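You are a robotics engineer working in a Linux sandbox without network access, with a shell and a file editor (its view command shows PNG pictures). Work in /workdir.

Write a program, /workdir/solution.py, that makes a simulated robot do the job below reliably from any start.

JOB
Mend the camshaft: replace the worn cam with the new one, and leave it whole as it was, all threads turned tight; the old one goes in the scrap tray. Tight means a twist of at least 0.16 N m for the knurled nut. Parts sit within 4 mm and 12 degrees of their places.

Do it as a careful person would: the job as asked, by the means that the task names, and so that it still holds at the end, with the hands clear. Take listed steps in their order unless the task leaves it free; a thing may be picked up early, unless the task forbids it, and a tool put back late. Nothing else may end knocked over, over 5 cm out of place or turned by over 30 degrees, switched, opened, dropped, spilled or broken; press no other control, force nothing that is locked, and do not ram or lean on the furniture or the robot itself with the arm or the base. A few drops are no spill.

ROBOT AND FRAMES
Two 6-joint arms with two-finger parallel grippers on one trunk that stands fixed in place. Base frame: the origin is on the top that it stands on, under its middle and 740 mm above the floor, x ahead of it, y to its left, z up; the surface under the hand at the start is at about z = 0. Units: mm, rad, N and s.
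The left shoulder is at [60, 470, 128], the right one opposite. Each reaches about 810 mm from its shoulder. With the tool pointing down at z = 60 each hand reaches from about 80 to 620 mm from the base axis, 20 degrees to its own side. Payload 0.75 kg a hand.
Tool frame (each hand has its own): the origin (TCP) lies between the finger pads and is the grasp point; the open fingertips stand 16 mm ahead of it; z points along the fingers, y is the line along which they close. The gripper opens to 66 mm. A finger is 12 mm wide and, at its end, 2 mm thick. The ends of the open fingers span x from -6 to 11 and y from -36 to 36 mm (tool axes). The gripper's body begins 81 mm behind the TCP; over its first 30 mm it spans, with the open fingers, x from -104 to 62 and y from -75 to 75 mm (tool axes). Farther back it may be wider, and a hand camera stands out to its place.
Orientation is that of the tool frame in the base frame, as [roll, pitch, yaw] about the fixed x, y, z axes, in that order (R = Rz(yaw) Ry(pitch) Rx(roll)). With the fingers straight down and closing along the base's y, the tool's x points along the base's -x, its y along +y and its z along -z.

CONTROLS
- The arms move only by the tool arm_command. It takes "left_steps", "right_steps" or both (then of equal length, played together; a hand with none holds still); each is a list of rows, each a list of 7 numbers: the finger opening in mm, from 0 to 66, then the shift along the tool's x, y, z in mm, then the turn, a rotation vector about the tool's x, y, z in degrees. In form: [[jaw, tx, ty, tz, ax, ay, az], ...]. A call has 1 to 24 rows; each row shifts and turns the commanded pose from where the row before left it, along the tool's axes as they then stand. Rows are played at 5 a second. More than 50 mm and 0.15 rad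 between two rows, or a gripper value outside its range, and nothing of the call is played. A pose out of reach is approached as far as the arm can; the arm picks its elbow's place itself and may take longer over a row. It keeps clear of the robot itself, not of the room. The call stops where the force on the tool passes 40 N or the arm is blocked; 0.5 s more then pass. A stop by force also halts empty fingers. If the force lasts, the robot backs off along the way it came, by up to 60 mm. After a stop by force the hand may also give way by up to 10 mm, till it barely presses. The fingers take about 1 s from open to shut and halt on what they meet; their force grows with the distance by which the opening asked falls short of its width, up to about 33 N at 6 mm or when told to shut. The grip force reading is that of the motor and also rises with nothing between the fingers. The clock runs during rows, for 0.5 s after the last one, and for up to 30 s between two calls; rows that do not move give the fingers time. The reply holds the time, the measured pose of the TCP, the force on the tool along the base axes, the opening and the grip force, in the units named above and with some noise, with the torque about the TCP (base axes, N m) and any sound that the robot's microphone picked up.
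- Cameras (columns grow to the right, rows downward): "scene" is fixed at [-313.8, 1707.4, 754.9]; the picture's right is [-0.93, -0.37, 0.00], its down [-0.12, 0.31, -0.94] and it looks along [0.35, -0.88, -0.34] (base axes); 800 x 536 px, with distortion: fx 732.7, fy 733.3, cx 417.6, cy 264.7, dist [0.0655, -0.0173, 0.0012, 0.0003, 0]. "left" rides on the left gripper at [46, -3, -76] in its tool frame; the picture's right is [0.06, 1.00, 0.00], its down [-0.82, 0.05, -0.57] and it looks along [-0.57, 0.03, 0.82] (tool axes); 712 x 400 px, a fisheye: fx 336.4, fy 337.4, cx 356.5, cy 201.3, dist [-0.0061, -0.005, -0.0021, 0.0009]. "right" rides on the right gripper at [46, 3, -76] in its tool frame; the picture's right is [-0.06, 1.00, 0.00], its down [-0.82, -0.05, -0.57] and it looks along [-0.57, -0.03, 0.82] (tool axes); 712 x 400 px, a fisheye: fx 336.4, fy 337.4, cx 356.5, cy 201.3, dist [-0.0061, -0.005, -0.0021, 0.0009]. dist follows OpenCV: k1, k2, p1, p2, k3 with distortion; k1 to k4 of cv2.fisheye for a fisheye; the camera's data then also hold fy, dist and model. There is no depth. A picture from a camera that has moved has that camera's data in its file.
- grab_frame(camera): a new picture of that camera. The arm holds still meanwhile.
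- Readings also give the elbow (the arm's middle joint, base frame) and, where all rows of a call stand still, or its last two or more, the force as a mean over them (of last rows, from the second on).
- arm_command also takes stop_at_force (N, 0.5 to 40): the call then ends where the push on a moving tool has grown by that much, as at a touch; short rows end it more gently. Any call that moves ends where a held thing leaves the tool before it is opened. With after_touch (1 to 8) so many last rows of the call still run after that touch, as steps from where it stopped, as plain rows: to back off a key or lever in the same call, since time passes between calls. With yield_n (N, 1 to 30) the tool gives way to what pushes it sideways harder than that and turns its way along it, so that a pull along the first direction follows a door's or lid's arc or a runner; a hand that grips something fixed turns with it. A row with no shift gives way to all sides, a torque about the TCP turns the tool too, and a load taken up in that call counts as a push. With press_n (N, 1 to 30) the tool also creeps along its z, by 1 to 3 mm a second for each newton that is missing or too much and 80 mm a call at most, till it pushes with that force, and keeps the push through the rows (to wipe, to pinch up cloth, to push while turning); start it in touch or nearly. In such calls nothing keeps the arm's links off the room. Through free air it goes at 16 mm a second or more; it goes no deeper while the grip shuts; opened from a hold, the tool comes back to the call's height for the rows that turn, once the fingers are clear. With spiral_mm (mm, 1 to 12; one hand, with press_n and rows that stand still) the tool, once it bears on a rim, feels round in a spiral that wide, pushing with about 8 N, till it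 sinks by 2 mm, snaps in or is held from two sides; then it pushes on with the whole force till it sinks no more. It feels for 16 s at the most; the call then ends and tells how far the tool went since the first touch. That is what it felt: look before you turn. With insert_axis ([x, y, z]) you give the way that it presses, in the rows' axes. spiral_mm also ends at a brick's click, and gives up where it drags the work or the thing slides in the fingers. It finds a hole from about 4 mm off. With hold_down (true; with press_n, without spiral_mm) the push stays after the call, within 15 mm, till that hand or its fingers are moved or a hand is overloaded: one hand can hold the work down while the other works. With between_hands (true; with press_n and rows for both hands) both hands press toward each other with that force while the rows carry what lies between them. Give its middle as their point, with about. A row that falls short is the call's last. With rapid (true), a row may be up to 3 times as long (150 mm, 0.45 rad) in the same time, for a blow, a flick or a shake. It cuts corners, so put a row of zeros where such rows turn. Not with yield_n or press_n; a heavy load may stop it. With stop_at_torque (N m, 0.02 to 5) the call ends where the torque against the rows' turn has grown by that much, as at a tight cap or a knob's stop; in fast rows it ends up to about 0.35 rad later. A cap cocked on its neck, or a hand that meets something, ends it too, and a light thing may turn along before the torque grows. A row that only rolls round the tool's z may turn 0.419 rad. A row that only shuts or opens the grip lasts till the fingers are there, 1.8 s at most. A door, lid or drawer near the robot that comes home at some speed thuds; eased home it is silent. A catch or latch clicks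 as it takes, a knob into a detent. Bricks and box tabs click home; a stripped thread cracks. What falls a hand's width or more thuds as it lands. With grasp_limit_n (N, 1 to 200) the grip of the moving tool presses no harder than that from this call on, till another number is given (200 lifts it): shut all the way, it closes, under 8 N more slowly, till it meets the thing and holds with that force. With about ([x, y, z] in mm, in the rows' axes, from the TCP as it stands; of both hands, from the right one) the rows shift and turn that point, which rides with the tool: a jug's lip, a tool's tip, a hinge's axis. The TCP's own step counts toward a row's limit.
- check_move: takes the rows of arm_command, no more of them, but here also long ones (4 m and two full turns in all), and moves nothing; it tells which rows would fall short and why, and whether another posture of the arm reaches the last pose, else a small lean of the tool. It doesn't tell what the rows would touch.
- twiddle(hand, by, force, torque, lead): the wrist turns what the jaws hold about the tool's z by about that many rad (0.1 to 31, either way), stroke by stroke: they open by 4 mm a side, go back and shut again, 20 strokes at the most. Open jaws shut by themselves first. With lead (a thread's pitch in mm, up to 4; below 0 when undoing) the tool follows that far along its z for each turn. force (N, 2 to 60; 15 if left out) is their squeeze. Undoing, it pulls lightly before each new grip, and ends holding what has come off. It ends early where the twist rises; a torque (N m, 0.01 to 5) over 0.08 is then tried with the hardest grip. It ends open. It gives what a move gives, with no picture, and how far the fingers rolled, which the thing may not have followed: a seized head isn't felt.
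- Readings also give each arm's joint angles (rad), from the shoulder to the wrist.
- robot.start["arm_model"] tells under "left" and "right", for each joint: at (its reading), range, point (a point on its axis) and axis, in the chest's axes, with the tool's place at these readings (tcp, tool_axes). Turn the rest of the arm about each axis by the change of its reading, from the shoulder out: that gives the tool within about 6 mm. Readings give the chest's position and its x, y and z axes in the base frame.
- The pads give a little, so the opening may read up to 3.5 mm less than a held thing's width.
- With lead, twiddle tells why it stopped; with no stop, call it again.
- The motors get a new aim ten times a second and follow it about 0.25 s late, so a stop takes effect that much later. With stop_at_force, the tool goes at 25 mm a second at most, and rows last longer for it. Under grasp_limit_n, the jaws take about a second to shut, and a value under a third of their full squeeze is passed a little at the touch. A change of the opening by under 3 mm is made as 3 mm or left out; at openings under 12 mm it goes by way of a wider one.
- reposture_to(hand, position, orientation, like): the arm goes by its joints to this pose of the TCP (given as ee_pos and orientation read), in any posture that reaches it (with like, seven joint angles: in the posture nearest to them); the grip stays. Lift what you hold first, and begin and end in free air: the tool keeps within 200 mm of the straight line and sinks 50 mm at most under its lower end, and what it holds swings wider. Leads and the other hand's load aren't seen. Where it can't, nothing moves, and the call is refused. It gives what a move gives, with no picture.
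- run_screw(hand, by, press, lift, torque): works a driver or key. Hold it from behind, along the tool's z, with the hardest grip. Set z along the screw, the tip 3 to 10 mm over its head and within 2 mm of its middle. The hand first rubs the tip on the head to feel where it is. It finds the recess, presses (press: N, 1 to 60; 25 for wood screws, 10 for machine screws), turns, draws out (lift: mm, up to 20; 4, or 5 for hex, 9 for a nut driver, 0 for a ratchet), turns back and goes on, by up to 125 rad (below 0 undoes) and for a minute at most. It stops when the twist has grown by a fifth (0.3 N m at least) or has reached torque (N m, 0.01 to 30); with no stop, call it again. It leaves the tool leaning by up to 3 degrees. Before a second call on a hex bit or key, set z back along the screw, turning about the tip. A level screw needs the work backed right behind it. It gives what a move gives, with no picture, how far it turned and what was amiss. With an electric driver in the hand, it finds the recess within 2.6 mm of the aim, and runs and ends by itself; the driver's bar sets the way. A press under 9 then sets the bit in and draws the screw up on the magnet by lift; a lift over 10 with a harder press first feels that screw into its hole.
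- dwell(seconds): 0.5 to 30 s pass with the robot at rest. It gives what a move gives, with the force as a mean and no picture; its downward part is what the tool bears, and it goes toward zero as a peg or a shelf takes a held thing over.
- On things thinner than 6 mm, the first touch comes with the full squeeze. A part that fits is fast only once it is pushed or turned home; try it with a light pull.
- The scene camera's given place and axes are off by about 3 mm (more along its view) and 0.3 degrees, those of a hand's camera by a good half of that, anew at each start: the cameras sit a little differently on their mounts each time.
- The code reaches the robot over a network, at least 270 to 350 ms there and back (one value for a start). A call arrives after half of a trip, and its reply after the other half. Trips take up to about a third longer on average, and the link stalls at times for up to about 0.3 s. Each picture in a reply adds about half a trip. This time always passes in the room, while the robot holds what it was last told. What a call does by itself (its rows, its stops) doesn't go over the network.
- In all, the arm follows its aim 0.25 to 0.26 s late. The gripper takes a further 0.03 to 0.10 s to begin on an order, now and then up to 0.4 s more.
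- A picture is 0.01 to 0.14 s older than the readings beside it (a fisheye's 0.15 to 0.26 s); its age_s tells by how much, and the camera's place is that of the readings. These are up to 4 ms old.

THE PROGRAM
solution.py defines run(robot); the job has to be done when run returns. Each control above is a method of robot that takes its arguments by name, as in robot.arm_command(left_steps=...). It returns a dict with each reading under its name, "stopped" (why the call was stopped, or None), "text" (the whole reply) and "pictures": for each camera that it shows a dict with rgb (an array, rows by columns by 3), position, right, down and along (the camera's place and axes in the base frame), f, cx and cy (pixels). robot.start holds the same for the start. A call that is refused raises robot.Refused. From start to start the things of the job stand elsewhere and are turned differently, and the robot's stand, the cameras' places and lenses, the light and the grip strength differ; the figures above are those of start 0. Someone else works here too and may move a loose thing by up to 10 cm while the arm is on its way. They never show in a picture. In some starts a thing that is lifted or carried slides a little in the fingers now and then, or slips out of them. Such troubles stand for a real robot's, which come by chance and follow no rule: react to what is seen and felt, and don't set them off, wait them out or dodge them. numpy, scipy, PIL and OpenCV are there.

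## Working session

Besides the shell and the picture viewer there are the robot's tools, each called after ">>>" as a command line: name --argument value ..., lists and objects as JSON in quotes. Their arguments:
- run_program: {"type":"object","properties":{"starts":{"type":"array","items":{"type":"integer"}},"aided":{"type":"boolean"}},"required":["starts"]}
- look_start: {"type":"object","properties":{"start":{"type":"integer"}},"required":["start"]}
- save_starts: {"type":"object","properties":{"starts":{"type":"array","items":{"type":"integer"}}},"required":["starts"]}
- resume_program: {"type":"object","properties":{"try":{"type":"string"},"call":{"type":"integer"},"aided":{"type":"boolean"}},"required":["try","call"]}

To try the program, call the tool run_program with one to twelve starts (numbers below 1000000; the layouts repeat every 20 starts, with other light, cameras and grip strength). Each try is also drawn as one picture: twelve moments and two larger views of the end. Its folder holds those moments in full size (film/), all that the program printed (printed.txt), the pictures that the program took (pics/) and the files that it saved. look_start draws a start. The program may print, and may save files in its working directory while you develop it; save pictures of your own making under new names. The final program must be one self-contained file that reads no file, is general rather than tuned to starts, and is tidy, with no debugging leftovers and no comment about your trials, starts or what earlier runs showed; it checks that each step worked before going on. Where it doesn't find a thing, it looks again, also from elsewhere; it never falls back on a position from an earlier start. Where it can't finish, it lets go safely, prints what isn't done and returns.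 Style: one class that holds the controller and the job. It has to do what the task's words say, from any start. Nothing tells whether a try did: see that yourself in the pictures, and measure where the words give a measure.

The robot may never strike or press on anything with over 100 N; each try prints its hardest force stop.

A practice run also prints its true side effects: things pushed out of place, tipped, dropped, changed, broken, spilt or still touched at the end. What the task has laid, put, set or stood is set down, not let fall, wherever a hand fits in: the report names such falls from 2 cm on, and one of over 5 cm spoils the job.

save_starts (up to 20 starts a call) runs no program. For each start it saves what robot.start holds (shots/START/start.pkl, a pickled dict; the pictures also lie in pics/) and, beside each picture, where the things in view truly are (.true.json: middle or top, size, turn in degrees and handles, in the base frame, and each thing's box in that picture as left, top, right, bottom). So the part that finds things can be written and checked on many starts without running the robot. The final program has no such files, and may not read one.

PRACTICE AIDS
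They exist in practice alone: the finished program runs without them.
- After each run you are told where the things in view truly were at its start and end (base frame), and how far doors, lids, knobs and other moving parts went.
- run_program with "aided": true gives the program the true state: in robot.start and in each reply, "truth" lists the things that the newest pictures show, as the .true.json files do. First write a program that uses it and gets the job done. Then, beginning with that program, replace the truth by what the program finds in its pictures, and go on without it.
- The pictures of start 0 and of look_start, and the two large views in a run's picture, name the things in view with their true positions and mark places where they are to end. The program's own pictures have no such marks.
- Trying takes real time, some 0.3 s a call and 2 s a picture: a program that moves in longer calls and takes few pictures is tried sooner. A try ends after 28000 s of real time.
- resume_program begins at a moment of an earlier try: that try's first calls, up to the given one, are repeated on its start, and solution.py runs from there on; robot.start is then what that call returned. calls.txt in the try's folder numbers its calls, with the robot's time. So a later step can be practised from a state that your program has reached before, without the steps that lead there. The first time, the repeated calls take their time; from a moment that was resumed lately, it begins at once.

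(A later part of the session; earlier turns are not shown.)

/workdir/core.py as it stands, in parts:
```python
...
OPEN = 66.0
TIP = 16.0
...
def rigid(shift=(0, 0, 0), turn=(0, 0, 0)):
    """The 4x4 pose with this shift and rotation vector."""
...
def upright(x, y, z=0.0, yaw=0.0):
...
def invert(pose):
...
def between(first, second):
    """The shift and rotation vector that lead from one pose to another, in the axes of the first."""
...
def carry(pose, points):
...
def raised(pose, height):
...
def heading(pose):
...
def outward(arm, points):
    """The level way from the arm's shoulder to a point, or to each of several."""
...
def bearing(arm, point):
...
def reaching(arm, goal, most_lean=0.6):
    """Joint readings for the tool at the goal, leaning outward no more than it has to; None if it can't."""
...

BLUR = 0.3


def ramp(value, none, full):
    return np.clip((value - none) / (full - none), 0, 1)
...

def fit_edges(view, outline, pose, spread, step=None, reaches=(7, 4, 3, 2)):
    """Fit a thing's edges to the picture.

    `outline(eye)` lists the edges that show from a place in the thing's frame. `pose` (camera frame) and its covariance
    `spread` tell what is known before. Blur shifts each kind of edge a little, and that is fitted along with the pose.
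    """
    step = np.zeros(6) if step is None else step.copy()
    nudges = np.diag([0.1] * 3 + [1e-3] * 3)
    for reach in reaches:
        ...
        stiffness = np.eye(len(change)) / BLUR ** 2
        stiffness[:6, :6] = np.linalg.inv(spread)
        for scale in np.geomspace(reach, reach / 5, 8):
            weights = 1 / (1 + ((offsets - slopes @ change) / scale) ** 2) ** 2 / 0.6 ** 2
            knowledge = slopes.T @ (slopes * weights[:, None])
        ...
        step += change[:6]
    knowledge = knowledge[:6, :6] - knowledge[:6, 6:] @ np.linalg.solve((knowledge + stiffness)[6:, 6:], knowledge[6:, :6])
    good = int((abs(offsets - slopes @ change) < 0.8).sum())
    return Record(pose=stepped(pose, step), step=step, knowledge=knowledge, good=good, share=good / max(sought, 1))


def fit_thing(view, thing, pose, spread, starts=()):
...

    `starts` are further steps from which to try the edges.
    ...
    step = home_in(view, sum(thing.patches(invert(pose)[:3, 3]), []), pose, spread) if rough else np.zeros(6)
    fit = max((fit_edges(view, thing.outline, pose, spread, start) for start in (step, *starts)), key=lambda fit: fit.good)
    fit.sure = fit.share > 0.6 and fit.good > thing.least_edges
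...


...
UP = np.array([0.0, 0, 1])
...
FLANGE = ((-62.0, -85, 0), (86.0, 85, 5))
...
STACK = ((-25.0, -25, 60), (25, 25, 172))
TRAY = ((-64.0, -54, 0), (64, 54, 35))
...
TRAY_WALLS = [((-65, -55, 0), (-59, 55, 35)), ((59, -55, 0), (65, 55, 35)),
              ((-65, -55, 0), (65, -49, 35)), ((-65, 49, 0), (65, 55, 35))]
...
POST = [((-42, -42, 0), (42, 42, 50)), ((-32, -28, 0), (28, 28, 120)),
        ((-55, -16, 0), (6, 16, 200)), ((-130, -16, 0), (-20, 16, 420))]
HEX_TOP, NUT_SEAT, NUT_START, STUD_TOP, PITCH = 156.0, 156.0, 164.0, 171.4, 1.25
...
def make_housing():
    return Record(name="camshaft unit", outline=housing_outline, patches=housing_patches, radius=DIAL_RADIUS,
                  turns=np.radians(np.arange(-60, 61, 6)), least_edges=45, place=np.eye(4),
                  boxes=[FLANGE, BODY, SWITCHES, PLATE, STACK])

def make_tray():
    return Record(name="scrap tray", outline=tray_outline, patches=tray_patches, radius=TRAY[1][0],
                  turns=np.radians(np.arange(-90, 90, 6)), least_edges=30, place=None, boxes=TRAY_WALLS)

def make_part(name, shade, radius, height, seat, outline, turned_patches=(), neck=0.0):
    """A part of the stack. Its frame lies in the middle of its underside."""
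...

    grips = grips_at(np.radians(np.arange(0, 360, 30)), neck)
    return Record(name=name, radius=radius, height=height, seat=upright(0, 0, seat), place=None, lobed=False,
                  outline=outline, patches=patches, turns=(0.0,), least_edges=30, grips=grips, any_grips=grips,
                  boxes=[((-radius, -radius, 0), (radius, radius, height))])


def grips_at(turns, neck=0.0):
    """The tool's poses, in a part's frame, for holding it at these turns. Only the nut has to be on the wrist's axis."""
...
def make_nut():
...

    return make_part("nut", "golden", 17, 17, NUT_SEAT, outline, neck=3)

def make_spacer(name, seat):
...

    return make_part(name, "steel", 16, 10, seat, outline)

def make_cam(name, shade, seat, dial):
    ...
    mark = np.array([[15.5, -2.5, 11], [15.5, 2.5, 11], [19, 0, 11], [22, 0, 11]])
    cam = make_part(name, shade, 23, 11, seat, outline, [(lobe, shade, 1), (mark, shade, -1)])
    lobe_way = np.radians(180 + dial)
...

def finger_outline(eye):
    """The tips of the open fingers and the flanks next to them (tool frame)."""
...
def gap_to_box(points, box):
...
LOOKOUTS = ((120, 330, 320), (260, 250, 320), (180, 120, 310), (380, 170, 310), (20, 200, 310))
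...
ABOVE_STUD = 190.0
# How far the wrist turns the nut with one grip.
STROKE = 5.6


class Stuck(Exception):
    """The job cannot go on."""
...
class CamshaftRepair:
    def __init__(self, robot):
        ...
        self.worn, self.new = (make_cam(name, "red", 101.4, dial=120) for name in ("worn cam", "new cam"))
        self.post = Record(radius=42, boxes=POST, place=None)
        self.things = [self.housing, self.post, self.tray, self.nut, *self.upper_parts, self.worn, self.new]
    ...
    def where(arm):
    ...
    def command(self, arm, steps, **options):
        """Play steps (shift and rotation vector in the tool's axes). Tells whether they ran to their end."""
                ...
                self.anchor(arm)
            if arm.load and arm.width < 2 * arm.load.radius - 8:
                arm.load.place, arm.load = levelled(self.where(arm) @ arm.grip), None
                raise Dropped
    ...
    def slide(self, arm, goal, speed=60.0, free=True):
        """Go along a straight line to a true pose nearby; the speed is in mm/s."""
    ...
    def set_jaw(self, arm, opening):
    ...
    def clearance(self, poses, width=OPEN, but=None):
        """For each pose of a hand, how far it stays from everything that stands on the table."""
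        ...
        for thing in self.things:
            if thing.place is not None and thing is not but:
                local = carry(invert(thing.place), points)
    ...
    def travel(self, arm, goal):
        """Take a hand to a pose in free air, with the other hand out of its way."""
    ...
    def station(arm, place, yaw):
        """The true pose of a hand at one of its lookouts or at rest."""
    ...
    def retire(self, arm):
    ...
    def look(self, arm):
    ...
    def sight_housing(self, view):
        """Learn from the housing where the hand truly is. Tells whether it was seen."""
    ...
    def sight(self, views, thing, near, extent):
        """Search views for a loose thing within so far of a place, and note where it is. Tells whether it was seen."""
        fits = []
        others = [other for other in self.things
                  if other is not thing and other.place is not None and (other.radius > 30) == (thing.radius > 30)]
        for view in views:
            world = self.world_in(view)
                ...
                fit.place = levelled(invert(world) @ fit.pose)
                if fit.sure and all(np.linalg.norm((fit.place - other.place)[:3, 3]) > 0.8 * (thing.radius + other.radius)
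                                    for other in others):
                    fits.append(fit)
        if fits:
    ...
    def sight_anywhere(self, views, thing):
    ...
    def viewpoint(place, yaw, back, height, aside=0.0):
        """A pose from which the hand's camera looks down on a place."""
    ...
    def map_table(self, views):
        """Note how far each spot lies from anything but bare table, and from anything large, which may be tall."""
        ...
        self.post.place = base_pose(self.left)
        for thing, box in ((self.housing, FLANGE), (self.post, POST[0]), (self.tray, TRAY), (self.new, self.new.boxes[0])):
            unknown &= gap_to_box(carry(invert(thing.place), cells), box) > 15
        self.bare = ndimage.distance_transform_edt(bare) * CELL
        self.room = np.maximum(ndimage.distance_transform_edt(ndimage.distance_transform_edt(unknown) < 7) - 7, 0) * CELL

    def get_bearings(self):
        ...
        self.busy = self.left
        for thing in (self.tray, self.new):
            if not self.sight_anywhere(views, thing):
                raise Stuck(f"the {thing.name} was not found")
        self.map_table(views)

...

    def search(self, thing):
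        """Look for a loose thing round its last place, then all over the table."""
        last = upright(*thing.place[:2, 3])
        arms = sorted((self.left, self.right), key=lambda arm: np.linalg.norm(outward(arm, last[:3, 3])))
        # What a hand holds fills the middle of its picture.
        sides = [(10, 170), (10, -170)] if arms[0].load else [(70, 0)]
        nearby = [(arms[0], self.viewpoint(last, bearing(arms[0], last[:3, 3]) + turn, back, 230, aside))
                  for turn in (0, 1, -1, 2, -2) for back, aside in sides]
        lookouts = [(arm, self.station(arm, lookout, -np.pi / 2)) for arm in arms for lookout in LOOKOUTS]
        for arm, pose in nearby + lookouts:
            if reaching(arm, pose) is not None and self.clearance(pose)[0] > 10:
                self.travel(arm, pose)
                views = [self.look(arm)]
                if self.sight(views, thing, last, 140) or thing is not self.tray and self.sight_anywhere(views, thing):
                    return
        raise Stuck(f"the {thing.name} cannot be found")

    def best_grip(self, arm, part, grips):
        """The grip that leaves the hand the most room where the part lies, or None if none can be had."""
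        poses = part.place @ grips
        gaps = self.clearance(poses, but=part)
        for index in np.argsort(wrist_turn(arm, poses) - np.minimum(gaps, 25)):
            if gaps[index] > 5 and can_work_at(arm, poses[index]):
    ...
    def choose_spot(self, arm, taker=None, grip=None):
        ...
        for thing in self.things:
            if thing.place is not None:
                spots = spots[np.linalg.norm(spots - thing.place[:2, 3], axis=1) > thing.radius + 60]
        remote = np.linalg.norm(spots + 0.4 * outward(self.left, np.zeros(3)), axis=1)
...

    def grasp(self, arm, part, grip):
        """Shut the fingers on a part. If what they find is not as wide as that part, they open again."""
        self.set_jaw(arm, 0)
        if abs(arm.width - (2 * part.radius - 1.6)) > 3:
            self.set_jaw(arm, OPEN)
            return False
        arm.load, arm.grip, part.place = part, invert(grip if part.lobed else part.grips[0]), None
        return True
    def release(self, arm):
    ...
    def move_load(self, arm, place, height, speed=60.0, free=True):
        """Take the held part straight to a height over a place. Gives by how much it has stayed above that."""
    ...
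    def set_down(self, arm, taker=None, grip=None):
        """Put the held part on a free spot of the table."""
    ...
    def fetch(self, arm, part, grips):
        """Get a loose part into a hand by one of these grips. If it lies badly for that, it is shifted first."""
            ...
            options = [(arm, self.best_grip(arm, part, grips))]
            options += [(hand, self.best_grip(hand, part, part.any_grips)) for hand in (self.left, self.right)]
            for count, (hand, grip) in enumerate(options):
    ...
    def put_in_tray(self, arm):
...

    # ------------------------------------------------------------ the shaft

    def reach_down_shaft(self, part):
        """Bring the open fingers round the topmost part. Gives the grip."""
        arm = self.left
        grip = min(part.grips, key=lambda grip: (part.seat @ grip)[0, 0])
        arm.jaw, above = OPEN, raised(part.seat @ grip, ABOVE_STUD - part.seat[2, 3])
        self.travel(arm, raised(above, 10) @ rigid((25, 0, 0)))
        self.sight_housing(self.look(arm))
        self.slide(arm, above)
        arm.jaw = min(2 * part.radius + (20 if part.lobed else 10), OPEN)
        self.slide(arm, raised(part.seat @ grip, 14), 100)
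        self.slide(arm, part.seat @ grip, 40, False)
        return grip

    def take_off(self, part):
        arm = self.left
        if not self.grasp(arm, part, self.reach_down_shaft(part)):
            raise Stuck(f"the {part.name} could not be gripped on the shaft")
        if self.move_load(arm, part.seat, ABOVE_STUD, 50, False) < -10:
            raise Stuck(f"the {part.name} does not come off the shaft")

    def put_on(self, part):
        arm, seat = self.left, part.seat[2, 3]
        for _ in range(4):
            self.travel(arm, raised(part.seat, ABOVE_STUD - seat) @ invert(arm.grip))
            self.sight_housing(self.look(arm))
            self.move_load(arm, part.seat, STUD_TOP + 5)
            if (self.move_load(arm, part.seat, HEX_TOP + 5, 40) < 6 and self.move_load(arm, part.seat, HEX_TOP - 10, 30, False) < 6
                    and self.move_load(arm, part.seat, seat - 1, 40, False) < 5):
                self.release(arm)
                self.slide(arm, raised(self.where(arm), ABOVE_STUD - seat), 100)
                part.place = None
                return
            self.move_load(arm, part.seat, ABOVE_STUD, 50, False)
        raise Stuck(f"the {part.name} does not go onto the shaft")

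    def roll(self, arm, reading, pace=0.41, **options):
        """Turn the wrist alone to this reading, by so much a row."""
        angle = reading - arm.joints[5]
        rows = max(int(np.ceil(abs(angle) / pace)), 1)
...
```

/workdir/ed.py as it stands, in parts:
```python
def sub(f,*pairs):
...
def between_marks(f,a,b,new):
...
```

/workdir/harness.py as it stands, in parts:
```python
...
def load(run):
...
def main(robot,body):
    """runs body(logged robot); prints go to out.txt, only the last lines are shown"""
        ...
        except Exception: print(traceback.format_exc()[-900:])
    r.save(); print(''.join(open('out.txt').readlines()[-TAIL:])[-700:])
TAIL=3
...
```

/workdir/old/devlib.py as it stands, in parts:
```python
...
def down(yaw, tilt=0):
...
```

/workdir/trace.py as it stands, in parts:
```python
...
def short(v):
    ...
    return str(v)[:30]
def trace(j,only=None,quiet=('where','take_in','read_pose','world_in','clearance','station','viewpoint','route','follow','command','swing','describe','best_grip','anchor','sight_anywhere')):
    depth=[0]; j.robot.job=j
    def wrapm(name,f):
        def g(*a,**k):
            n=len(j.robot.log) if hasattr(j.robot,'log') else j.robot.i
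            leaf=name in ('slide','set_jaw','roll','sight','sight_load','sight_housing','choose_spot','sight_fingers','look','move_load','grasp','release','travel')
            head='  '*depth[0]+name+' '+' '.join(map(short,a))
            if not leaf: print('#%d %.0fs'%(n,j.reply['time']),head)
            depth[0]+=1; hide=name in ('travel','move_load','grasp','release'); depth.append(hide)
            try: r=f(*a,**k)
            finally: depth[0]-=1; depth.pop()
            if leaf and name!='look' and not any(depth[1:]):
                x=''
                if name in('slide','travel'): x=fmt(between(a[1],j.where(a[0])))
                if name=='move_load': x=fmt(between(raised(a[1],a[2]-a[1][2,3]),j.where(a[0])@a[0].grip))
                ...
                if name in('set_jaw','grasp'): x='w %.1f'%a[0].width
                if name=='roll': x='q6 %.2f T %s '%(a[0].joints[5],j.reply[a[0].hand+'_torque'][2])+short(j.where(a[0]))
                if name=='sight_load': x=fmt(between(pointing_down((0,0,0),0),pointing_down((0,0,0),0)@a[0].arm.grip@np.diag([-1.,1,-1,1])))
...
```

View /workdir/v/a.png

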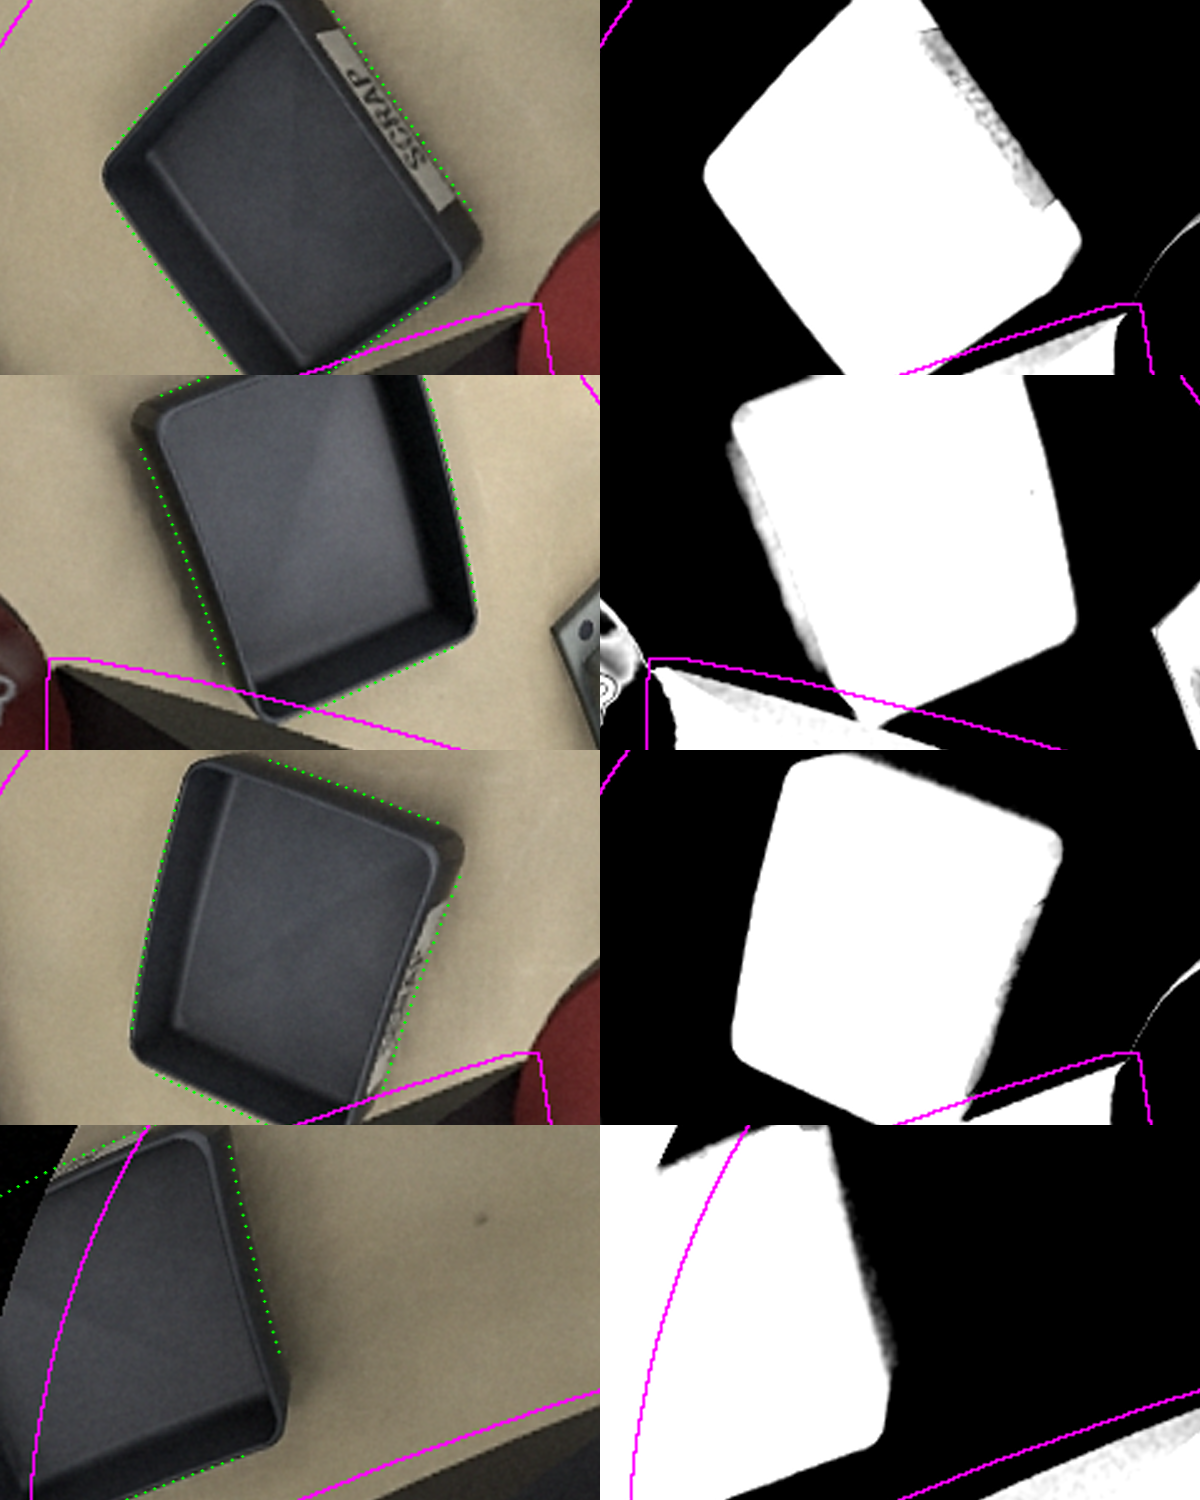

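```bash
cd /workdir && python3 - <<'E'
from ed import *
# vision: per-thing reaches
sub('p3_vision.py','step=None, reaches=(7, 4, 3, 2)):','step=None, reaches=SHARP):','BLUR = 0.3\n','''BLUR = 0.3
# How far edges are sought, in pixels, round by round.
SHARP, SOFT = (7, 4, 3, 2), (14, 10, 7, 6)
''','< 0.8).sum())','< 0.4 * reaches[-1]).sum())',
'''    fit = max((fit_edges(view, thing.outline, pose, spread, start) for start in (step, *starts)), key=lambda fit: fit.good)''',
'''    fits = [fit_edges(view, thing.outline, pose, spread, start, thing.reaches) for start in (step, *starts)]
    fit = max(fits, key=lambda fit: fit.good)''')
sub('p4_shapes.py','''least_edges=45, place=np.eye(4),
''','''reaches=SHARP, least_edges=45, place=np.eye(4),
''','least_edges=30, place=None, boxes=TRAY_WALLS','reaches=SOFT, least_edges=48, place=None, boxes=TRAY_WALLS',
'name="scrap tray", ','name="scrap tray", kind="tray", ',
'''    grips = grips_at(np.radians(np.arange(0, 360, 30)), neck)
    return Record(name=name, radius=radius, height=height, seat=upright(0, 0, seat), place=None, lobed=False,
                  outline=outline, patches=patches, turns=(0.0,), least_edges=30, grips=grips, any_grips=grips,
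                  boxes=[((-radius, -radius, 0), (radius, radius, height))])
''','''    return Record(name=name, kind=shade, radius=radius, height=height, seat=seat, place=seat, lobed=False, outline=outline,
                  patches=patches, turns=(0.0,), reaches=SHARP, least_edges=30,
                  grips=grips_at(np.radians(np.arange(0, 360, 30)), neck),
                  boxes=[((-radius, -radius, 0), (radius, radius, height))])
''','17, 17, NUT_SEAT, outline','17, 17, upright(0, 0, NUT_SEAT), outline','16, 10, seat, outline','16, 10, upright(0, 0, seat), outline')
between_marks('p4_shapes.py','    cam = make_part(name, shade, 23','def finger_outline','''    cam = make_part(name, shade, 23, 11, upright(0, 0, seat, np.radians(180 + dial)), outline, [(lobe, shade, 1), (mark, shade, -1)])
    cam.lobed, cam.turns, cam.boxes = True, np.radians(np.arange(0, 360, 6)), [((-23, -23, 0), (31, 23, 11))]
    cam.grips = grips_at(np.radians([0, 30, -30, 180, 150, -150]))
    return cam


def shaft_grips(part, place):
    """The grips that keep the fingers off the switches with the part at this place on the shaft, the handiest first."""
    along = (place @ part.grips)[:, 0, 0]
    order = np.argsort(along)
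    return part.grips[order[abs(along[order]) > abs(along).max() - 0.05] if part.lobed else order]


def on_shaft(part):
    return part.place is not None and np.hypot(*part.place[:2, 3]) < 10


''')
sub('p4_shapes.py','name="camshaft unit", ','name="camshaft unit", kind="unit", ')
sub('p5_ctrl.py','self.post = Record(radius=42,','self.new.place = None\n        self.post = Record(kind="post", radius=42,',
'''STROKE = 5.6
''','''STROKE = 5.6
# The twist at which the nut has come down on the stack, and the twist to tighten it to (N m).
SNUG, TIGHT = 0.14, 0.32
''','''            if arm.load and arm.width < 2 * arm.load.radius - 8:
''','''            if arm.load and arm.width < 2 * arm.load.radius - 12:
''',
'''            if thing.place is not None and thing is not but:''','''            if thing.place is not None and thing is not but and thing.place[2, 3] < STACK[0][2]:''')
sub('p6_see.py','''        others = [other for other in self.things
                  if other is not thing and other.place is not None and (other.radius > 30) == (thing.radius > 30)]
''','''        twins = [other for other in self.things if other is not thing and other.kind == thing.kind and other.place is not None]
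''','''                if fit.sure and all(np.linalg.norm((fit.place - other.place)[:3, 3]) > 0.8 * (thing.radius + other.radius)
                                    for other in others):
''','''                if fit.sure and all(np.linalg.norm((fit.place - twin.place)[:3, 3]) > 15 for twin in twins):
''','''        for thing, box in ((self.housing, FLANGE), (self.post, POST[0]), (self.tray, TRAY), (self.new, self.new.boxes[0])):
            unknown &= gap_to_box(carry(invert(thing.place), cells), box) > 15
''','''        for thing, box in ((self.housing, FLANGE), (self.post, POST[0]), (self.tray, TRAY), (self.new, self.new.boxes[0])):
            if thing.place is not None:
                unknown &= gap_to_box(carry(invert(thing.place), cells), box) > 15
''','''        for thing in (self.tray, self.new):
            if not self.sight_anywhere(views, thing):
                raise Stuck(f"the {thing.name} was not found")
        self.map_table(views)''','''        missing = [thing for thing in (self.tray, self.new) if not self.sight_anywhere(views, thing)]
        self.map_table(views)
        for thing in missing:
            self.search(thing)
            self.map_table(views)''')
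between_marks('p7_hand.py','    def search(','    def best_grip','''    def search(self, thing):
        """Look for a loose thing round its last place, then all over the table."""
        arms, looks, last = [self.right, self.left], [], thing.place
        if last is not None:
            last = upright(*last[:2, 3])
            arms.sort(key=lambda arm: np.linalg.norm(outward(arm, last[:3, 3])))
            # What a hand holds fills the middle of its picture.
            sides = [(10, 170), (10, -170)] if arms[0].load else [(70, 0)]
            looks = [(arms[0], self.viewpoint(last, bearing(arms[0], last[:3, 3]) + turn, back, 230, aside))
                     for turn in (0, 1, -1, 2, -2) for back, aside in sides]
        looks += [(arm, self.station(arm, lookout, yaw)) for yaw in (-1.2, -2.6) for arm in arms for lookout in LOOKOUTS]
        for arm, pose in looks:
            if reaching(arm, pose, 0.3) is not None and self.clearance(pose)[0] > 10:
                self.travel(arm, pose)
                views = [self.look(arm)]
                if last is not None and self.sight(views, thing, last, 140):
                    return
                if (last is None or thing is not self.tray) and self.sight_anywhere(views, thing):
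                    return
        raise Stuck(f"the {thing.name} cannot be found")

''')
sub('p7_hand.py','part.any_grips','part.grips','''            if thing.place is not None:
                spots =''','''            if thing.place is not None:
                spots =''')
between_marks('p7_hand.py','    # ------------------------------------------------------------ the shaft',None,'')
open('p8_shaft.py','w').write('''    # ------------------------------------------------------------ the shaft

    def face_shaft(self, pose):
        """Take the left hand to a pose over the shaft and make sure of the housing's place from there. Gives the view."""
        for shift in ((0, 0, 0), (25, 0, -20), (0, 30, -20), (0, -30, -20)):
            self.travel(self.left, pose @ rigid(shift))
            view = self.look(self.left)
            if self.sight_housing(view):
                return view
        raise Stuck("the camshaft unit is no longer where it was")

    def reach_down_shaft(self, part):
        """Bring the open fingers round the topmost part. Gives the grip."""
        arm, place = self.left, upright(0, 0, part.place[2, 3], heading(part.place))
        grip = shaft_grips(part, place)[0]
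        arm.jaw, above = OPEN, raised(place @ grip, ABOVE_STUD - place[2, 3])
        self.face_shaft(raised(above, 10) @ rigid((25, 0, 0)))
        self.slide(arm, above)
        # Round a spacer the fingers open so little that they cannot get beside the cam under it.
        arm.jaw = min(2 * part.radius + (20 if part.lobed else 10), OPEN)
        self.slide(arm, raised(place @ grip, 14), 100)
        self.slide(arm, place @ grip, 40, False)
        return grip

    def leave_shaft(self):
        here = self.where(self.left)
        self.slide(self.left, raised(here, ABOVE_STUD + TIP - here[2, 3]), 100)

    def take_off(self, part):
        arm = self.left
        if part is self.nut:
            return self.undo_nut()
        for _ in range(4):
            place = part.place
            if self.grasp(arm, part, self.reach_down_shaft(part)):
                if self.move_load(arm, upright(0, 0, 0, heading(place)), ABOVE_STUD, 50, False) > -10:
                    return
                self.release(arm)
            self.leave_shaft()
        raise Stuck(f"the {part.name} does not come off the shaft")

    def thread_on(self, place, depth):
        """Lower the held part to just past a rim, feeling for the hole if it meets that rim. Tells whether it got there."""
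        arm = self.left
        if self.move_load(arm, place, depth, 25, False) > 3:
            self.command(arm, [np.zeros(6)] * 3, press_n=6, spiral_mm=5)
        return (self.where(arm) @ arm.grip)[2, 3] < depth + 3

    def put_on(self, part):
        """Put the held part on the shaft: a cam or spacer on its seat, the nut on the start of its thread."""
        arm, seat = self.left, part.seat[2, 3]
        for twist in (0, 0, 0.06, -0.06, 0.12, -0.12):
            place = part.seat @ upright(0, 0, 0, twist)
            self.face_shaft(raised(place, ABOVE_STUD - 5 - seat) @ invert(arm.grip))
            self.move_load(arm, place, STUD_TOP + 4)
            if part is self.nut:
                seated = self.thread_on(place, NUT_START)
            else:
                seated = (self.thread_on(place, HEX_TOP + 5) and self.thread_on(place, HEX_TOP - 8)
                          and self.move_load(arm, place, seat - 1, 40, False) < 5)
            if seated:
                self.release(arm)
                part.place = part.seat if part is not self.nut else upright(0, 0, NUT_START)
                return
            self.move_load(arm, place, ABOVE_STUD, 50, False)
        raise Stuck(f"the {part.name} does not go onto the shaft")

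    # ------------------------------------------------------------ the nut

    def roll(self, reading, pace=0.41, sink=0.0, **options):
        """Turn the left wrist alone to this reading, by so much a row."""
        angle = reading - self.left.joints[5]
        rows = max(int(np.ceil(abs(angle) / pace)), 1)
        return self.command(self.left, [np.array([0, 0, sink, 0, 0, -angle]) / rows] * rows, **options)

    def regrip_nut(self, reading):
        """Let go of the nut, wind the wrist to this reading and grip the nut again."""
        arm, nut = self.left, self.nut
        for _ in range(3):
            self.set_jaw(arm, 2 * nut.radius + 12)
            self.roll(reading)
            here = self.where(arm)
            goal = upright(0, 0, nut.place[2, 3], heading(here) + np.pi) @ nut.grips[0]
            miss = between(here, goal)
            if np.hypot(*miss[:2]) > 1 or abs(miss[2]) > 1.5:
                self.slide(arm, goal, 20)
            if self.shut_on(arm, nut):
                return
        raise Stuck("the nut could not be gripped")

    def wind_nut(self, reading, **options):
        """Turn the gripped nut, and keep count of its height. Tells whether it turned freely all the way."""
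        before = self.left.joints[5]
        free = self.roll(reading, **options)
        height = self.nut.place[2, 3] + PITCH * (self.left.joints[5] - before) / (2 * np.pi)
        self.nut.place = upright(0, 0, np.clip(height, NUT_SEAT, NUT_START))
        return free

    def undo_nut(self):
        arm, nut = self.left, self.nut
        self.reach_down_shaft(nut)
        for _ in range(14):
            self.regrip_nut(-STROKE / 2)
            self.wind_nut(STROKE / 2)
            if nut.place[2, 3] >= NUT_START:
                here = self.where(arm)
                self.slide(arm, raised(here, 8), 30, False)
                if self.where(arm)[2, 3] > here[2, 3] + 5:
                    arm.load, arm.grip, nut.place = nut, invert(nut.grips[0]), None
                    self.slide(arm, raised(here, ABOVE_STUD - NUT_START))
                    return
                self.slide(arm, here, 30, False)
        raise Stuck("the nut does not come off")

    def pull_tight(self):
        """Turn the snug nut on in small steps. Tells whether the twist became enough."""
        arm = self.left
        for _ in range(10):
            if arm.joints[5] < -STROKE / 2:
                break
            self.command(arm, [np.array([0, 0, 0, 0, 0, 0.05])])
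            if self.reply["left_torque"][2] >= TIGHT:
                return True
        return False

    def do_up_nut(self):
        """Run the nut down from the start of its thread and tighten it. Tells whether it got all the way down."""
        for _ in range(14):
            self.regrip_nut(STROKE / 2)
            near_the_stack = self.nut.place[2, 3] < NUT_SEAT + 2.6
            if not self.wind_nut(-STROKE / 2, pace=0.14 if near_the_stack else 0.41, sink=1.5, stop_at_torque=SNUG):
                if self.pull_tight():
                    self.set_jaw(self.left, OPEN)
                    return self.nut.place[2, 3] < NUT_SEAT + 1.6
        raise Stuck("the nut does not become tight")
''')
sub('p7_hand.py','''    def grasp(self, arm, part, grip):
        """Shut the fingers on a part. If what they find is not as wide as that part, they open again."""
        self.set_jaw(arm, 0)
        if abs(arm.width - (2 * part.radius - 1.6)) > 3:
            self.set_jaw(arm, OPEN)
            return False
''','''    def shut_on(self, arm, part):
        """Shut the fingers. Tells whether what they find is as wide as this part."""
        self.set_jaw(arm, 0)
        return abs(arm.width - (2 * part.radius - 1.6)) < 3

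    def grasp(self, arm, part, grip):
        if not self.shut_on(arm, part):
            self.set_jaw(arm, OPEN)
            return False
''')
open('p9_job.py','w').write('''    # ------------------------------------------------------------ the steps

    def find_fallen(self, part):
        """Find a part that has slipped out of the fingers: back on the shaft, or anywhere else."""
        self.set_jaw(self.busy, OPEN)
        fell_from = part.place
        if np.hypot(*fell_from[:2, 3]) < 30:
            heights = [NUT_START] if part is self.nut else [part.seat[2, 3], HEX_TOP]
            for yaw in (0, 0.6):
                views = [self.face_shaft(self.viewpoint(np.eye(4), yaw, 25, ABOVE_STUD + 30))]
                for height in heights:
                    if self.sight(views, part, upright(0, 0, height, heading(fell_from)), 0) and on_shaft(part):
                        return
        part.place = fell_from
        self.search(part)

    def park(self, part):
        if on_shaft(part):
            self.take_off(part)
            self.set_down(self.left)

    def in_tray(self, part):
        return gap_to_box(carry(invert(self.tray.place), part.place[:3, 3] + UP), TRAY) == 0

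    def scrap(self, part):
        if on_shaft(part):
            self.take_off(part)
            self.set_down(self.left, self.right, part.grips[0])
        if not self.in_tray(part):
            self.fetch(self.right, part, part.grips)
            self.put_in_tray(self.right)

    def mount(self, part):
        if on_shaft(part):
            miss = between(part.seat, part.place)
            if part is self.nut or abs(miss[2]) < 4 and (abs(miss[5]) < 0.2 or not part.lobed):
                return
            self.park(part)
        self.fetch(self.left, part, shaft_grips(part, part.seat))
        self.put_on(part)
        self.leave_shaft()

    def fasten(self, nut):
        for _ in range(3):
            self.mount(nut)
            self.reach_down_shaft(nut)
            if self.do_up_nut():
                return self.leave_shaft()
            self.leave_shaft()
            self.park(nut)
        raise Stuck("the nut jams before it is down")

    def persist(self, step, part):
        """Do a step with a part; whenever the part slips out of the fingers, find it and take the step up again."""
        for _ in range(6):
            try:
                return step(part)
            except Dropped:
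                self.find_fallen(part)
        raise Stuck(f"the {part.name} keeps slipping out of the fingers")

    def let_go(self):
        """Leave whatever is held in a safe place, and take the hands away."""
        arm = self.busy
        if arm is None:
            return
        over_shaft = np.hypot(*self.where(arm)[:2, 3]) < 15 and self.where(arm)[2, 3] < STUD_TOP + TIP + 5
        if arm.load and not over_shaft:
            try:
                self.set_down(arm)
            except Dropped:
                pass
        arm.load = None
        self.set_jaw(arm, OPEN)
        if over_shaft:
            self.leave_shaft()
        self.retire(arm)

    def run(self):
        removals = [(self.park, part, "take off the") for part in (self.nut, *self.upper_parts)]
        mountings = [(self.mount, part, "fit the") for part in (self.new, *self.upper_parts[::-1])]
        to_do = [*removals, (self.scrap, self.worn, "scrap the"), *mountings, (self.fasten, self.nut, "tighten the")]
        try:
            self.get_bearings()
            while to_do:
                self.persist(*to_do[0][:2])
                to_do.pop(0)
        except (Stuck, self.robot.Refused) as trouble:
            print(f"Stopped: {trouble}. Not done: " + ", ".join(f"{words} {part.name}" for _, part, words in to_do) + ".")
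        try:
            self.let_go()
        except (Stuck, self.robot.Refused) as trouble:
            print(f"The hands could not be taken away: {trouble}.")


def run(robot):
    CamshaftRepair(robot).run()
''')
sub('trace.py',"'sight_anywhere')","'sight_anywhere','run','persist','shut_on','in_tray','wind_nut')","leaf=name in ('slide',","leaf=name in ('regrip_nut','thread_on','pull_tight','slide',",
"hide=name in ('travel',","hide=name in ('regrip_nut','travel',","'q6 %.2f T %s '%(a[0].joints[5],j.reply[a[0].hand+'_torque'][2])+short(j.where(a[0]))","'q6 %.2f T %s '%(j.left.joints[5],j.reply['left_torque'][2])+short(j.where(j.left))",
"if name=='roll':","if name in('roll','pull_tight','thread_on'):","            try: r=f(*a,**k)\n","            try: r=f(*a,**k)\n            except Dropped:\n                if name in('slide','set_jaw','thread_on'): print('#%d DROPPED in'%n,name,short(j.where(j.busy)),j.reply.get('time'))\n                raise\n")
sub('trace.py',"            leaf=name in","            leaf=name in")
E
python3 build.py; cat > dev.py <<'E'
for f in ('core','harness','trace'): exec(open('/workdir/%s.py'%f).read())
def run(robot): main(robot,body)
TAIL=0
def body(r):
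    j=CamshaftRepair(r); trace(j); j.run()
E
cp dev.py solution.py
python3 - <<'E'
from ed import *
sub('/workdir/harness.py',"print(''.join(open('out.txt').readlines()[-TAIL:])[-700:])","L=open('out.txt').readlines(); print(''.join([l for l in L if 'DROPPED' in l or l.startswith(('Stopped','The hands'))]+(L[-3:] if any('Traceback' in l for l in L) else []))[-700:])")
E
grep -n "def swing" -A6 core.py | head -3; python3 -c "import core"; python3 t.py 017_start20 017_start25 017_start28 015_start34
```

```text
775:    def swing(self, arm, joints):
776-        """Go by the joints to these readings."""
777-        trace = [forward(arm, q) for q in np.linspace(arm.joints, joints, 7)]
017_start20 yaw 0.0 -1.0 7 6 11s [-0.4 -0.1 -1.5] [  0.    0.  179.5] [0.3 0.5 0.2] [0.  0.  0.2]
017_start25 yaw -1.0 0.0 7 6 11s [-2.1 -2.1  0. ] [  0.    0.  179.5] [ 2.9 -0.6  2.7] [0.  0.  0.7]
017_start28 yaw 1.0 1.0 7 6 10s [ 1.8  1.6 -3.1] [ 0.   0.  -0.6] [-0.8  1.4  0.4] [0.  0.  0.4]
015_start34 yaw -1.0 0.0 7 6 9s [-0.5 -0.2 -3.2] [ 0.   0.  -0.2] [-0.7  0.9  0.2] [0.  0.  0.6]
```

```bash
cd /workdir && ls && wc -l p[0-9]_*.py && cat p1_geom.py p2_arms.py
```

```text
build.py
core.py
dbg.py
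dev.py
ed.py
fr.pkl
fr.py
harness.py
lay.py
layouts.pkl
mont.py
old
p1_geom.py
p2_arms.py
p3_vision.py
p4_shapes.py
p5_ctrl.py
p6_see.py
p7_hand.py
p8_shaft.py
p9_job.py
pics
runs
shots
solution.py
start0
t.py
t2.py
t3.py
t4.py
t5.py
trace.py
v
  102 p1_geom.py
  128 p2_arms.py
  203 p3_vision.py
  213 p4_shapes.py
  200 p5_ctrl.py
  138 p6_see.py
  144 p7_hand.py
  135 p8_shaft.py
   97 p9_job.py
 1360 total
import itertools
from types import SimpleNamespace as Record

import cv2
import numpy as np
from scipy import ndimage
from scipy.spatial.transform import Rotation

OPEN = 66.0
TIP = 16.0
OVERTURNED = np.diag([-1.0, 1, -1, 1])


# ---------------------------------------------------------------- geometry

def rigid(shift=(0, 0, 0), turn=(0, 0, 0)):
    """The 4x4 pose with this shift and rotation vector."""
    pose = np.eye(4)
    pose[:3, :3] = cv2.Rodrigues(np.array(turn, float))[0]
    pose[:3, 3] = shift
    return pose


def framed(origin, axes):
    """The 4x4 pose with this origin and these three axes."""
    return rigid(origin, Rotation.from_matrix(np.transpose(axes)).as_rotvec())


def upright(x, y, z=0.0, yaw=0.0):
    return rigid((x, y, z), (0, 0, yaw))


def invert(pose):
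    back = np.eye(4)
    back[:3, :3] = pose[:3, :3].T
    back[:3, 3] = -pose[:3, 3] @ pose[:3, :3]
    return back


def between(first, second):
    """The shift and rotation vector that lead from one pose to another, in the axes of the first."""
    step = invert(first) @ second
    return np.r_[step[:3, 3], Rotation.from_matrix(step[:3, :3]).as_rotvec()]


def stepped(pose, step):
    return pose @ rigid(step[:3], step[3:])


def carry(pose, points):
    return np.asarray(points, float) @ pose[:3, :3].T + pose[:3, 3]


def raised(pose, height):
    return rigid((0, 0, height)) @ pose


def levelled(pose):
    return upright(*pose[:3, 3], heading(pose))


def wrap(angle):
    return (angle + np.pi) % (2 * np.pi) - np.pi


def heading(pose):
    return np.arctan2(pose[1, 0], pose[0, 0])


def pointing_down(point, yaw):
    """The tool at this point, fingers straight down, its camera looking toward the given direction."""
    return upright(*point, yaw) @ OVERTURNED


def forward(arm, joints, jacobian=False):
    """The tool's pose, by the arm's own model, at these joint angles."""
    pose, lines = np.eye(4), []
    for axis, point, angle in zip(arm.axes, arm.points, joints - arm.rest):
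        lines.append((pose[:3, :3] @ axis, carry(pose, point)))
        step = rigid(turn=axis * angle)
        step[:3, 3] = point - step[:3, :3] @ point
        pose = pose @ step
    pose = pose @ arm.tool
    if not jacobian:
        return pose
    axes, points = np.array(lines).transpose(1, 0, 2)
    return pose, np.c_[np.cross(axes, pose[:3, 3] - points), axes].T


def inverse(arm, goal, joints):
    """The joint angles near the given ones that put the tool at the goal, or None."""
    joints = np.array(joints, float)
    for _ in range(40):
        pose, jacobian = forward(arm, joints, True)
        miss = (between(pose, goal).reshape(2, 3) @ pose[:3, :3].T).ravel()
        if np.abs(miss[:3]).max() < 0.01 and np.abs(miss[3:]).max() < 1e-4:
            return joints
        step = np.linalg.lstsq(jacobian, miss, rcond=None)[0]
        joints += step * min(1.0, 0.4 / np.abs(step).max())
    return None


# ---------------------------------------------------------------- the arms

# How far each joint trails its command: by friction, by weight, and over how short a way back the friction turns round.
FRICTION = np.array([2.5, 11.0, 8.0, 2.0, 3.6, 3.8]) * 1e-3
SAG = np.array([0.0, -14.0, -7.5, 0.0, 0.0, 0.0]) * 1e-3
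REVERSAL = np.array([2.0, 6.0, 6.0, 4.0, 6.0, 5.0]) * 1e-3
# What is unknown about an arm: its joint zeros, its camera's mount, its foot, and where it sees the housing.
ZEROS, MOUNT, FOOT, HOUSING = slice(0, 6), slice(6, 12), slice(12, 15), slice(15, 18)
SPREAD = np.r_[[0.015] * 3, [0.04] * 3, [1.5] * 3, [0.004] * 3, [3.0] * 3, 15, 15, 0.15]
# What those errors leave unexplained in a sighting.
PLAY = np.diag([0.25] * 3 + [0.002] * 3) ** 2


def base_pose(arm, errors=None):
    """The robot's base in the housing's frame, which is the frame of all true poses."""
    errors = arm.errors if errors is None else errors
    x, y, yaw = errors[HOUSING]
    return invert(upright(x, y, 0, yaw)) @ rigid(errors[FOOT])


def tool_pose(arm, joints, errors=None):
    """Where the tool truly is at these joint readings."""
    errors = arm.errors if errors is None else errors
    return base_pose(arm, errors) @ forward(arm, joints + errors[ZEROS])


def mount_pose(arm, errors):
    return stepped(arm.mount, errors[MOUNT])


def camera_pose(arm, joints, errors=None):
    errors = arm.errors if errors is None else errors
    return tool_pose(arm, joints, errors) @ mount_pose(arm, errors)


def outward(arm, points):
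    """The level way from the arm's shoulder to a point, or to each of several."""
    return np.asarray(points)[..., :2] - carry(base_pose(arm), arm.shoulder)[:2]


def bearing(arm, point):
    return np.arctan2(*outward(arm, point)[::-1])


def joints_for(arm, goal, near=None):
    """The joint readings at which the tool truly is at the goal, or None if that is out of easy reach."""
    goal = invert(base_pose(arm)) @ goal
    if near is None:
        out = goal[:2, 3] - arm.shoulder[:2]
        near = np.array([np.arctan2(out[1], out[0]) * arm.axes[0, 2], 0.2, 1.4, 0, np.pi - 1.6, 0])
        near[5] = between(forward(arm, near), goal)[5] * arm.axes[5] @ arm.tool[:3, 2]
    joints = inverse(arm, goal, near)
    if joints is None:
        return None
    joints -= arm.errors[ZEROS]
    return joints if ((joints > arm.limits[:, 0]) & (joints < arm.limits[:, 1])).all() else None


def reaching(arm, goal, most_lean=0.6):
    """Joint readings for the tool at the goal, leaning outward no more than it has to; None if it can't."""
    across = bearing(arm, goal[:3, 3]) - np.pi / 2
    for lean in np.arange(0, most_lean + 0.01, 0.05):
        leaning = rigid(turn=(lean * np.cos(across), lean * np.sin(across), 0)) @ goal
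        leaning[:3, 3] = goal[:3, 3]
        joints = joints_for(arm, leaning)
        if joints is not None and joints[2] > arm.limits[2, 0] + 0.1:
            return joints
    return None


def can_work_at(arm, pose):
    """Whether the hand reaches this pose, and a little above it, upright and with room to spare in its joints."""
    postures = [joints_for(arm, raised(pose, height)) for height in (0, 45)]
    return all(joints is not None and joints[2] > arm.limits[2, 0] + 0.15 and abs(joints[5]) < 2.75 for joints in postures)


def wrist_turn(arm, poses):
    """For each pose of the tool, how far its camera looks away from straight ahead of the shoulder."""
    out = outward(arm, poses[:, :3, 3])
    return abs(wrap(np.arctan2(-poses[:, 1, 0], -poses[:, 0, 0]) - np.arctan2(out[:, 1], out[:, 0])))


def burden(arm, joints):
    """The share of its usual sag and friction that each joint has in this posture."""
    return np.array([1, np.linalg.norm(forward(arm, joints)[:2, 3] - arm.shoulder[:2]) / 400, 1, 1, 1, 1])


def eased(rows):
    """Shares of a way, one a row, that start and end gently and otherwise keep the pace of so many rows."""
    weights = np.r_[0.5, np.ones(max(int(np.ceil(rows - 1.3)), 0)), 0.55, 0.25]
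    return np.cumsum(weights) / weights.sum()


def assume_housing(arm, x, y, yaw):
    """Start the arm's estimate of where the housing stands in the base frame."""
    arm.prior[HOUSING] = arm.errors[HOUSING] = x, y, yaw


def foresee(arm, joints):
    """Where the arm's camera should see the housing at these joint readings (with none: its own tool).

    Gives that pose and how it moves with each of the arm's errors.
    """
    pose, *nudged = [invert(mount_pose(arm, errors) if joints is None else camera_pose(arm, joints, errors))
                     for errors in (arm.errors, *(arm.errors + np.diag(SPREAD * 1e-4)))]
    return pose, np.transpose([between(pose, other) for other in nudged]) / (SPREAD * 1e-4)


def expect(arm, joints=None):
    """The foreseen pose and its covariance."""
    pose, slopes = foresee(arm, joints)
    return pose, slopes @ arm.covariance @ slopes.T + PLAY


def calibrate(arm, fit, joints=None):
    """Take in one more sighting and estimate the arm's errors anew from all of them."""
    doubt = np.linalg.inv(fit.knowledge + np.linalg.inv(PLAY) * 1e-6) + PLAY
    arm.sightings = arm.sightings + [(joints, fit.pose, np.linalg.inv(doubt))]
    for turn in range(3):
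        knowledge, pull = np.diag(SPREAD ** -2.0), (arm.prior - arm.errors) / SPREAD ** 2
        for joints, seen, weight in arm.sightings:
            pose, slopes = foresee(arm, joints)
            miss = between(pose, seen)
            trust = 1 / (1 + miss @ weight @ miss / 16) if turn else 1.0
            knowledge += trust * slopes.T @ weight @ slopes
            pull += trust * slopes.T @ weight @ miss
        arm.covariance = np.linalg.inv(knowledge)
        arm.errors = arm.errors + arm.covariance @ pull
```

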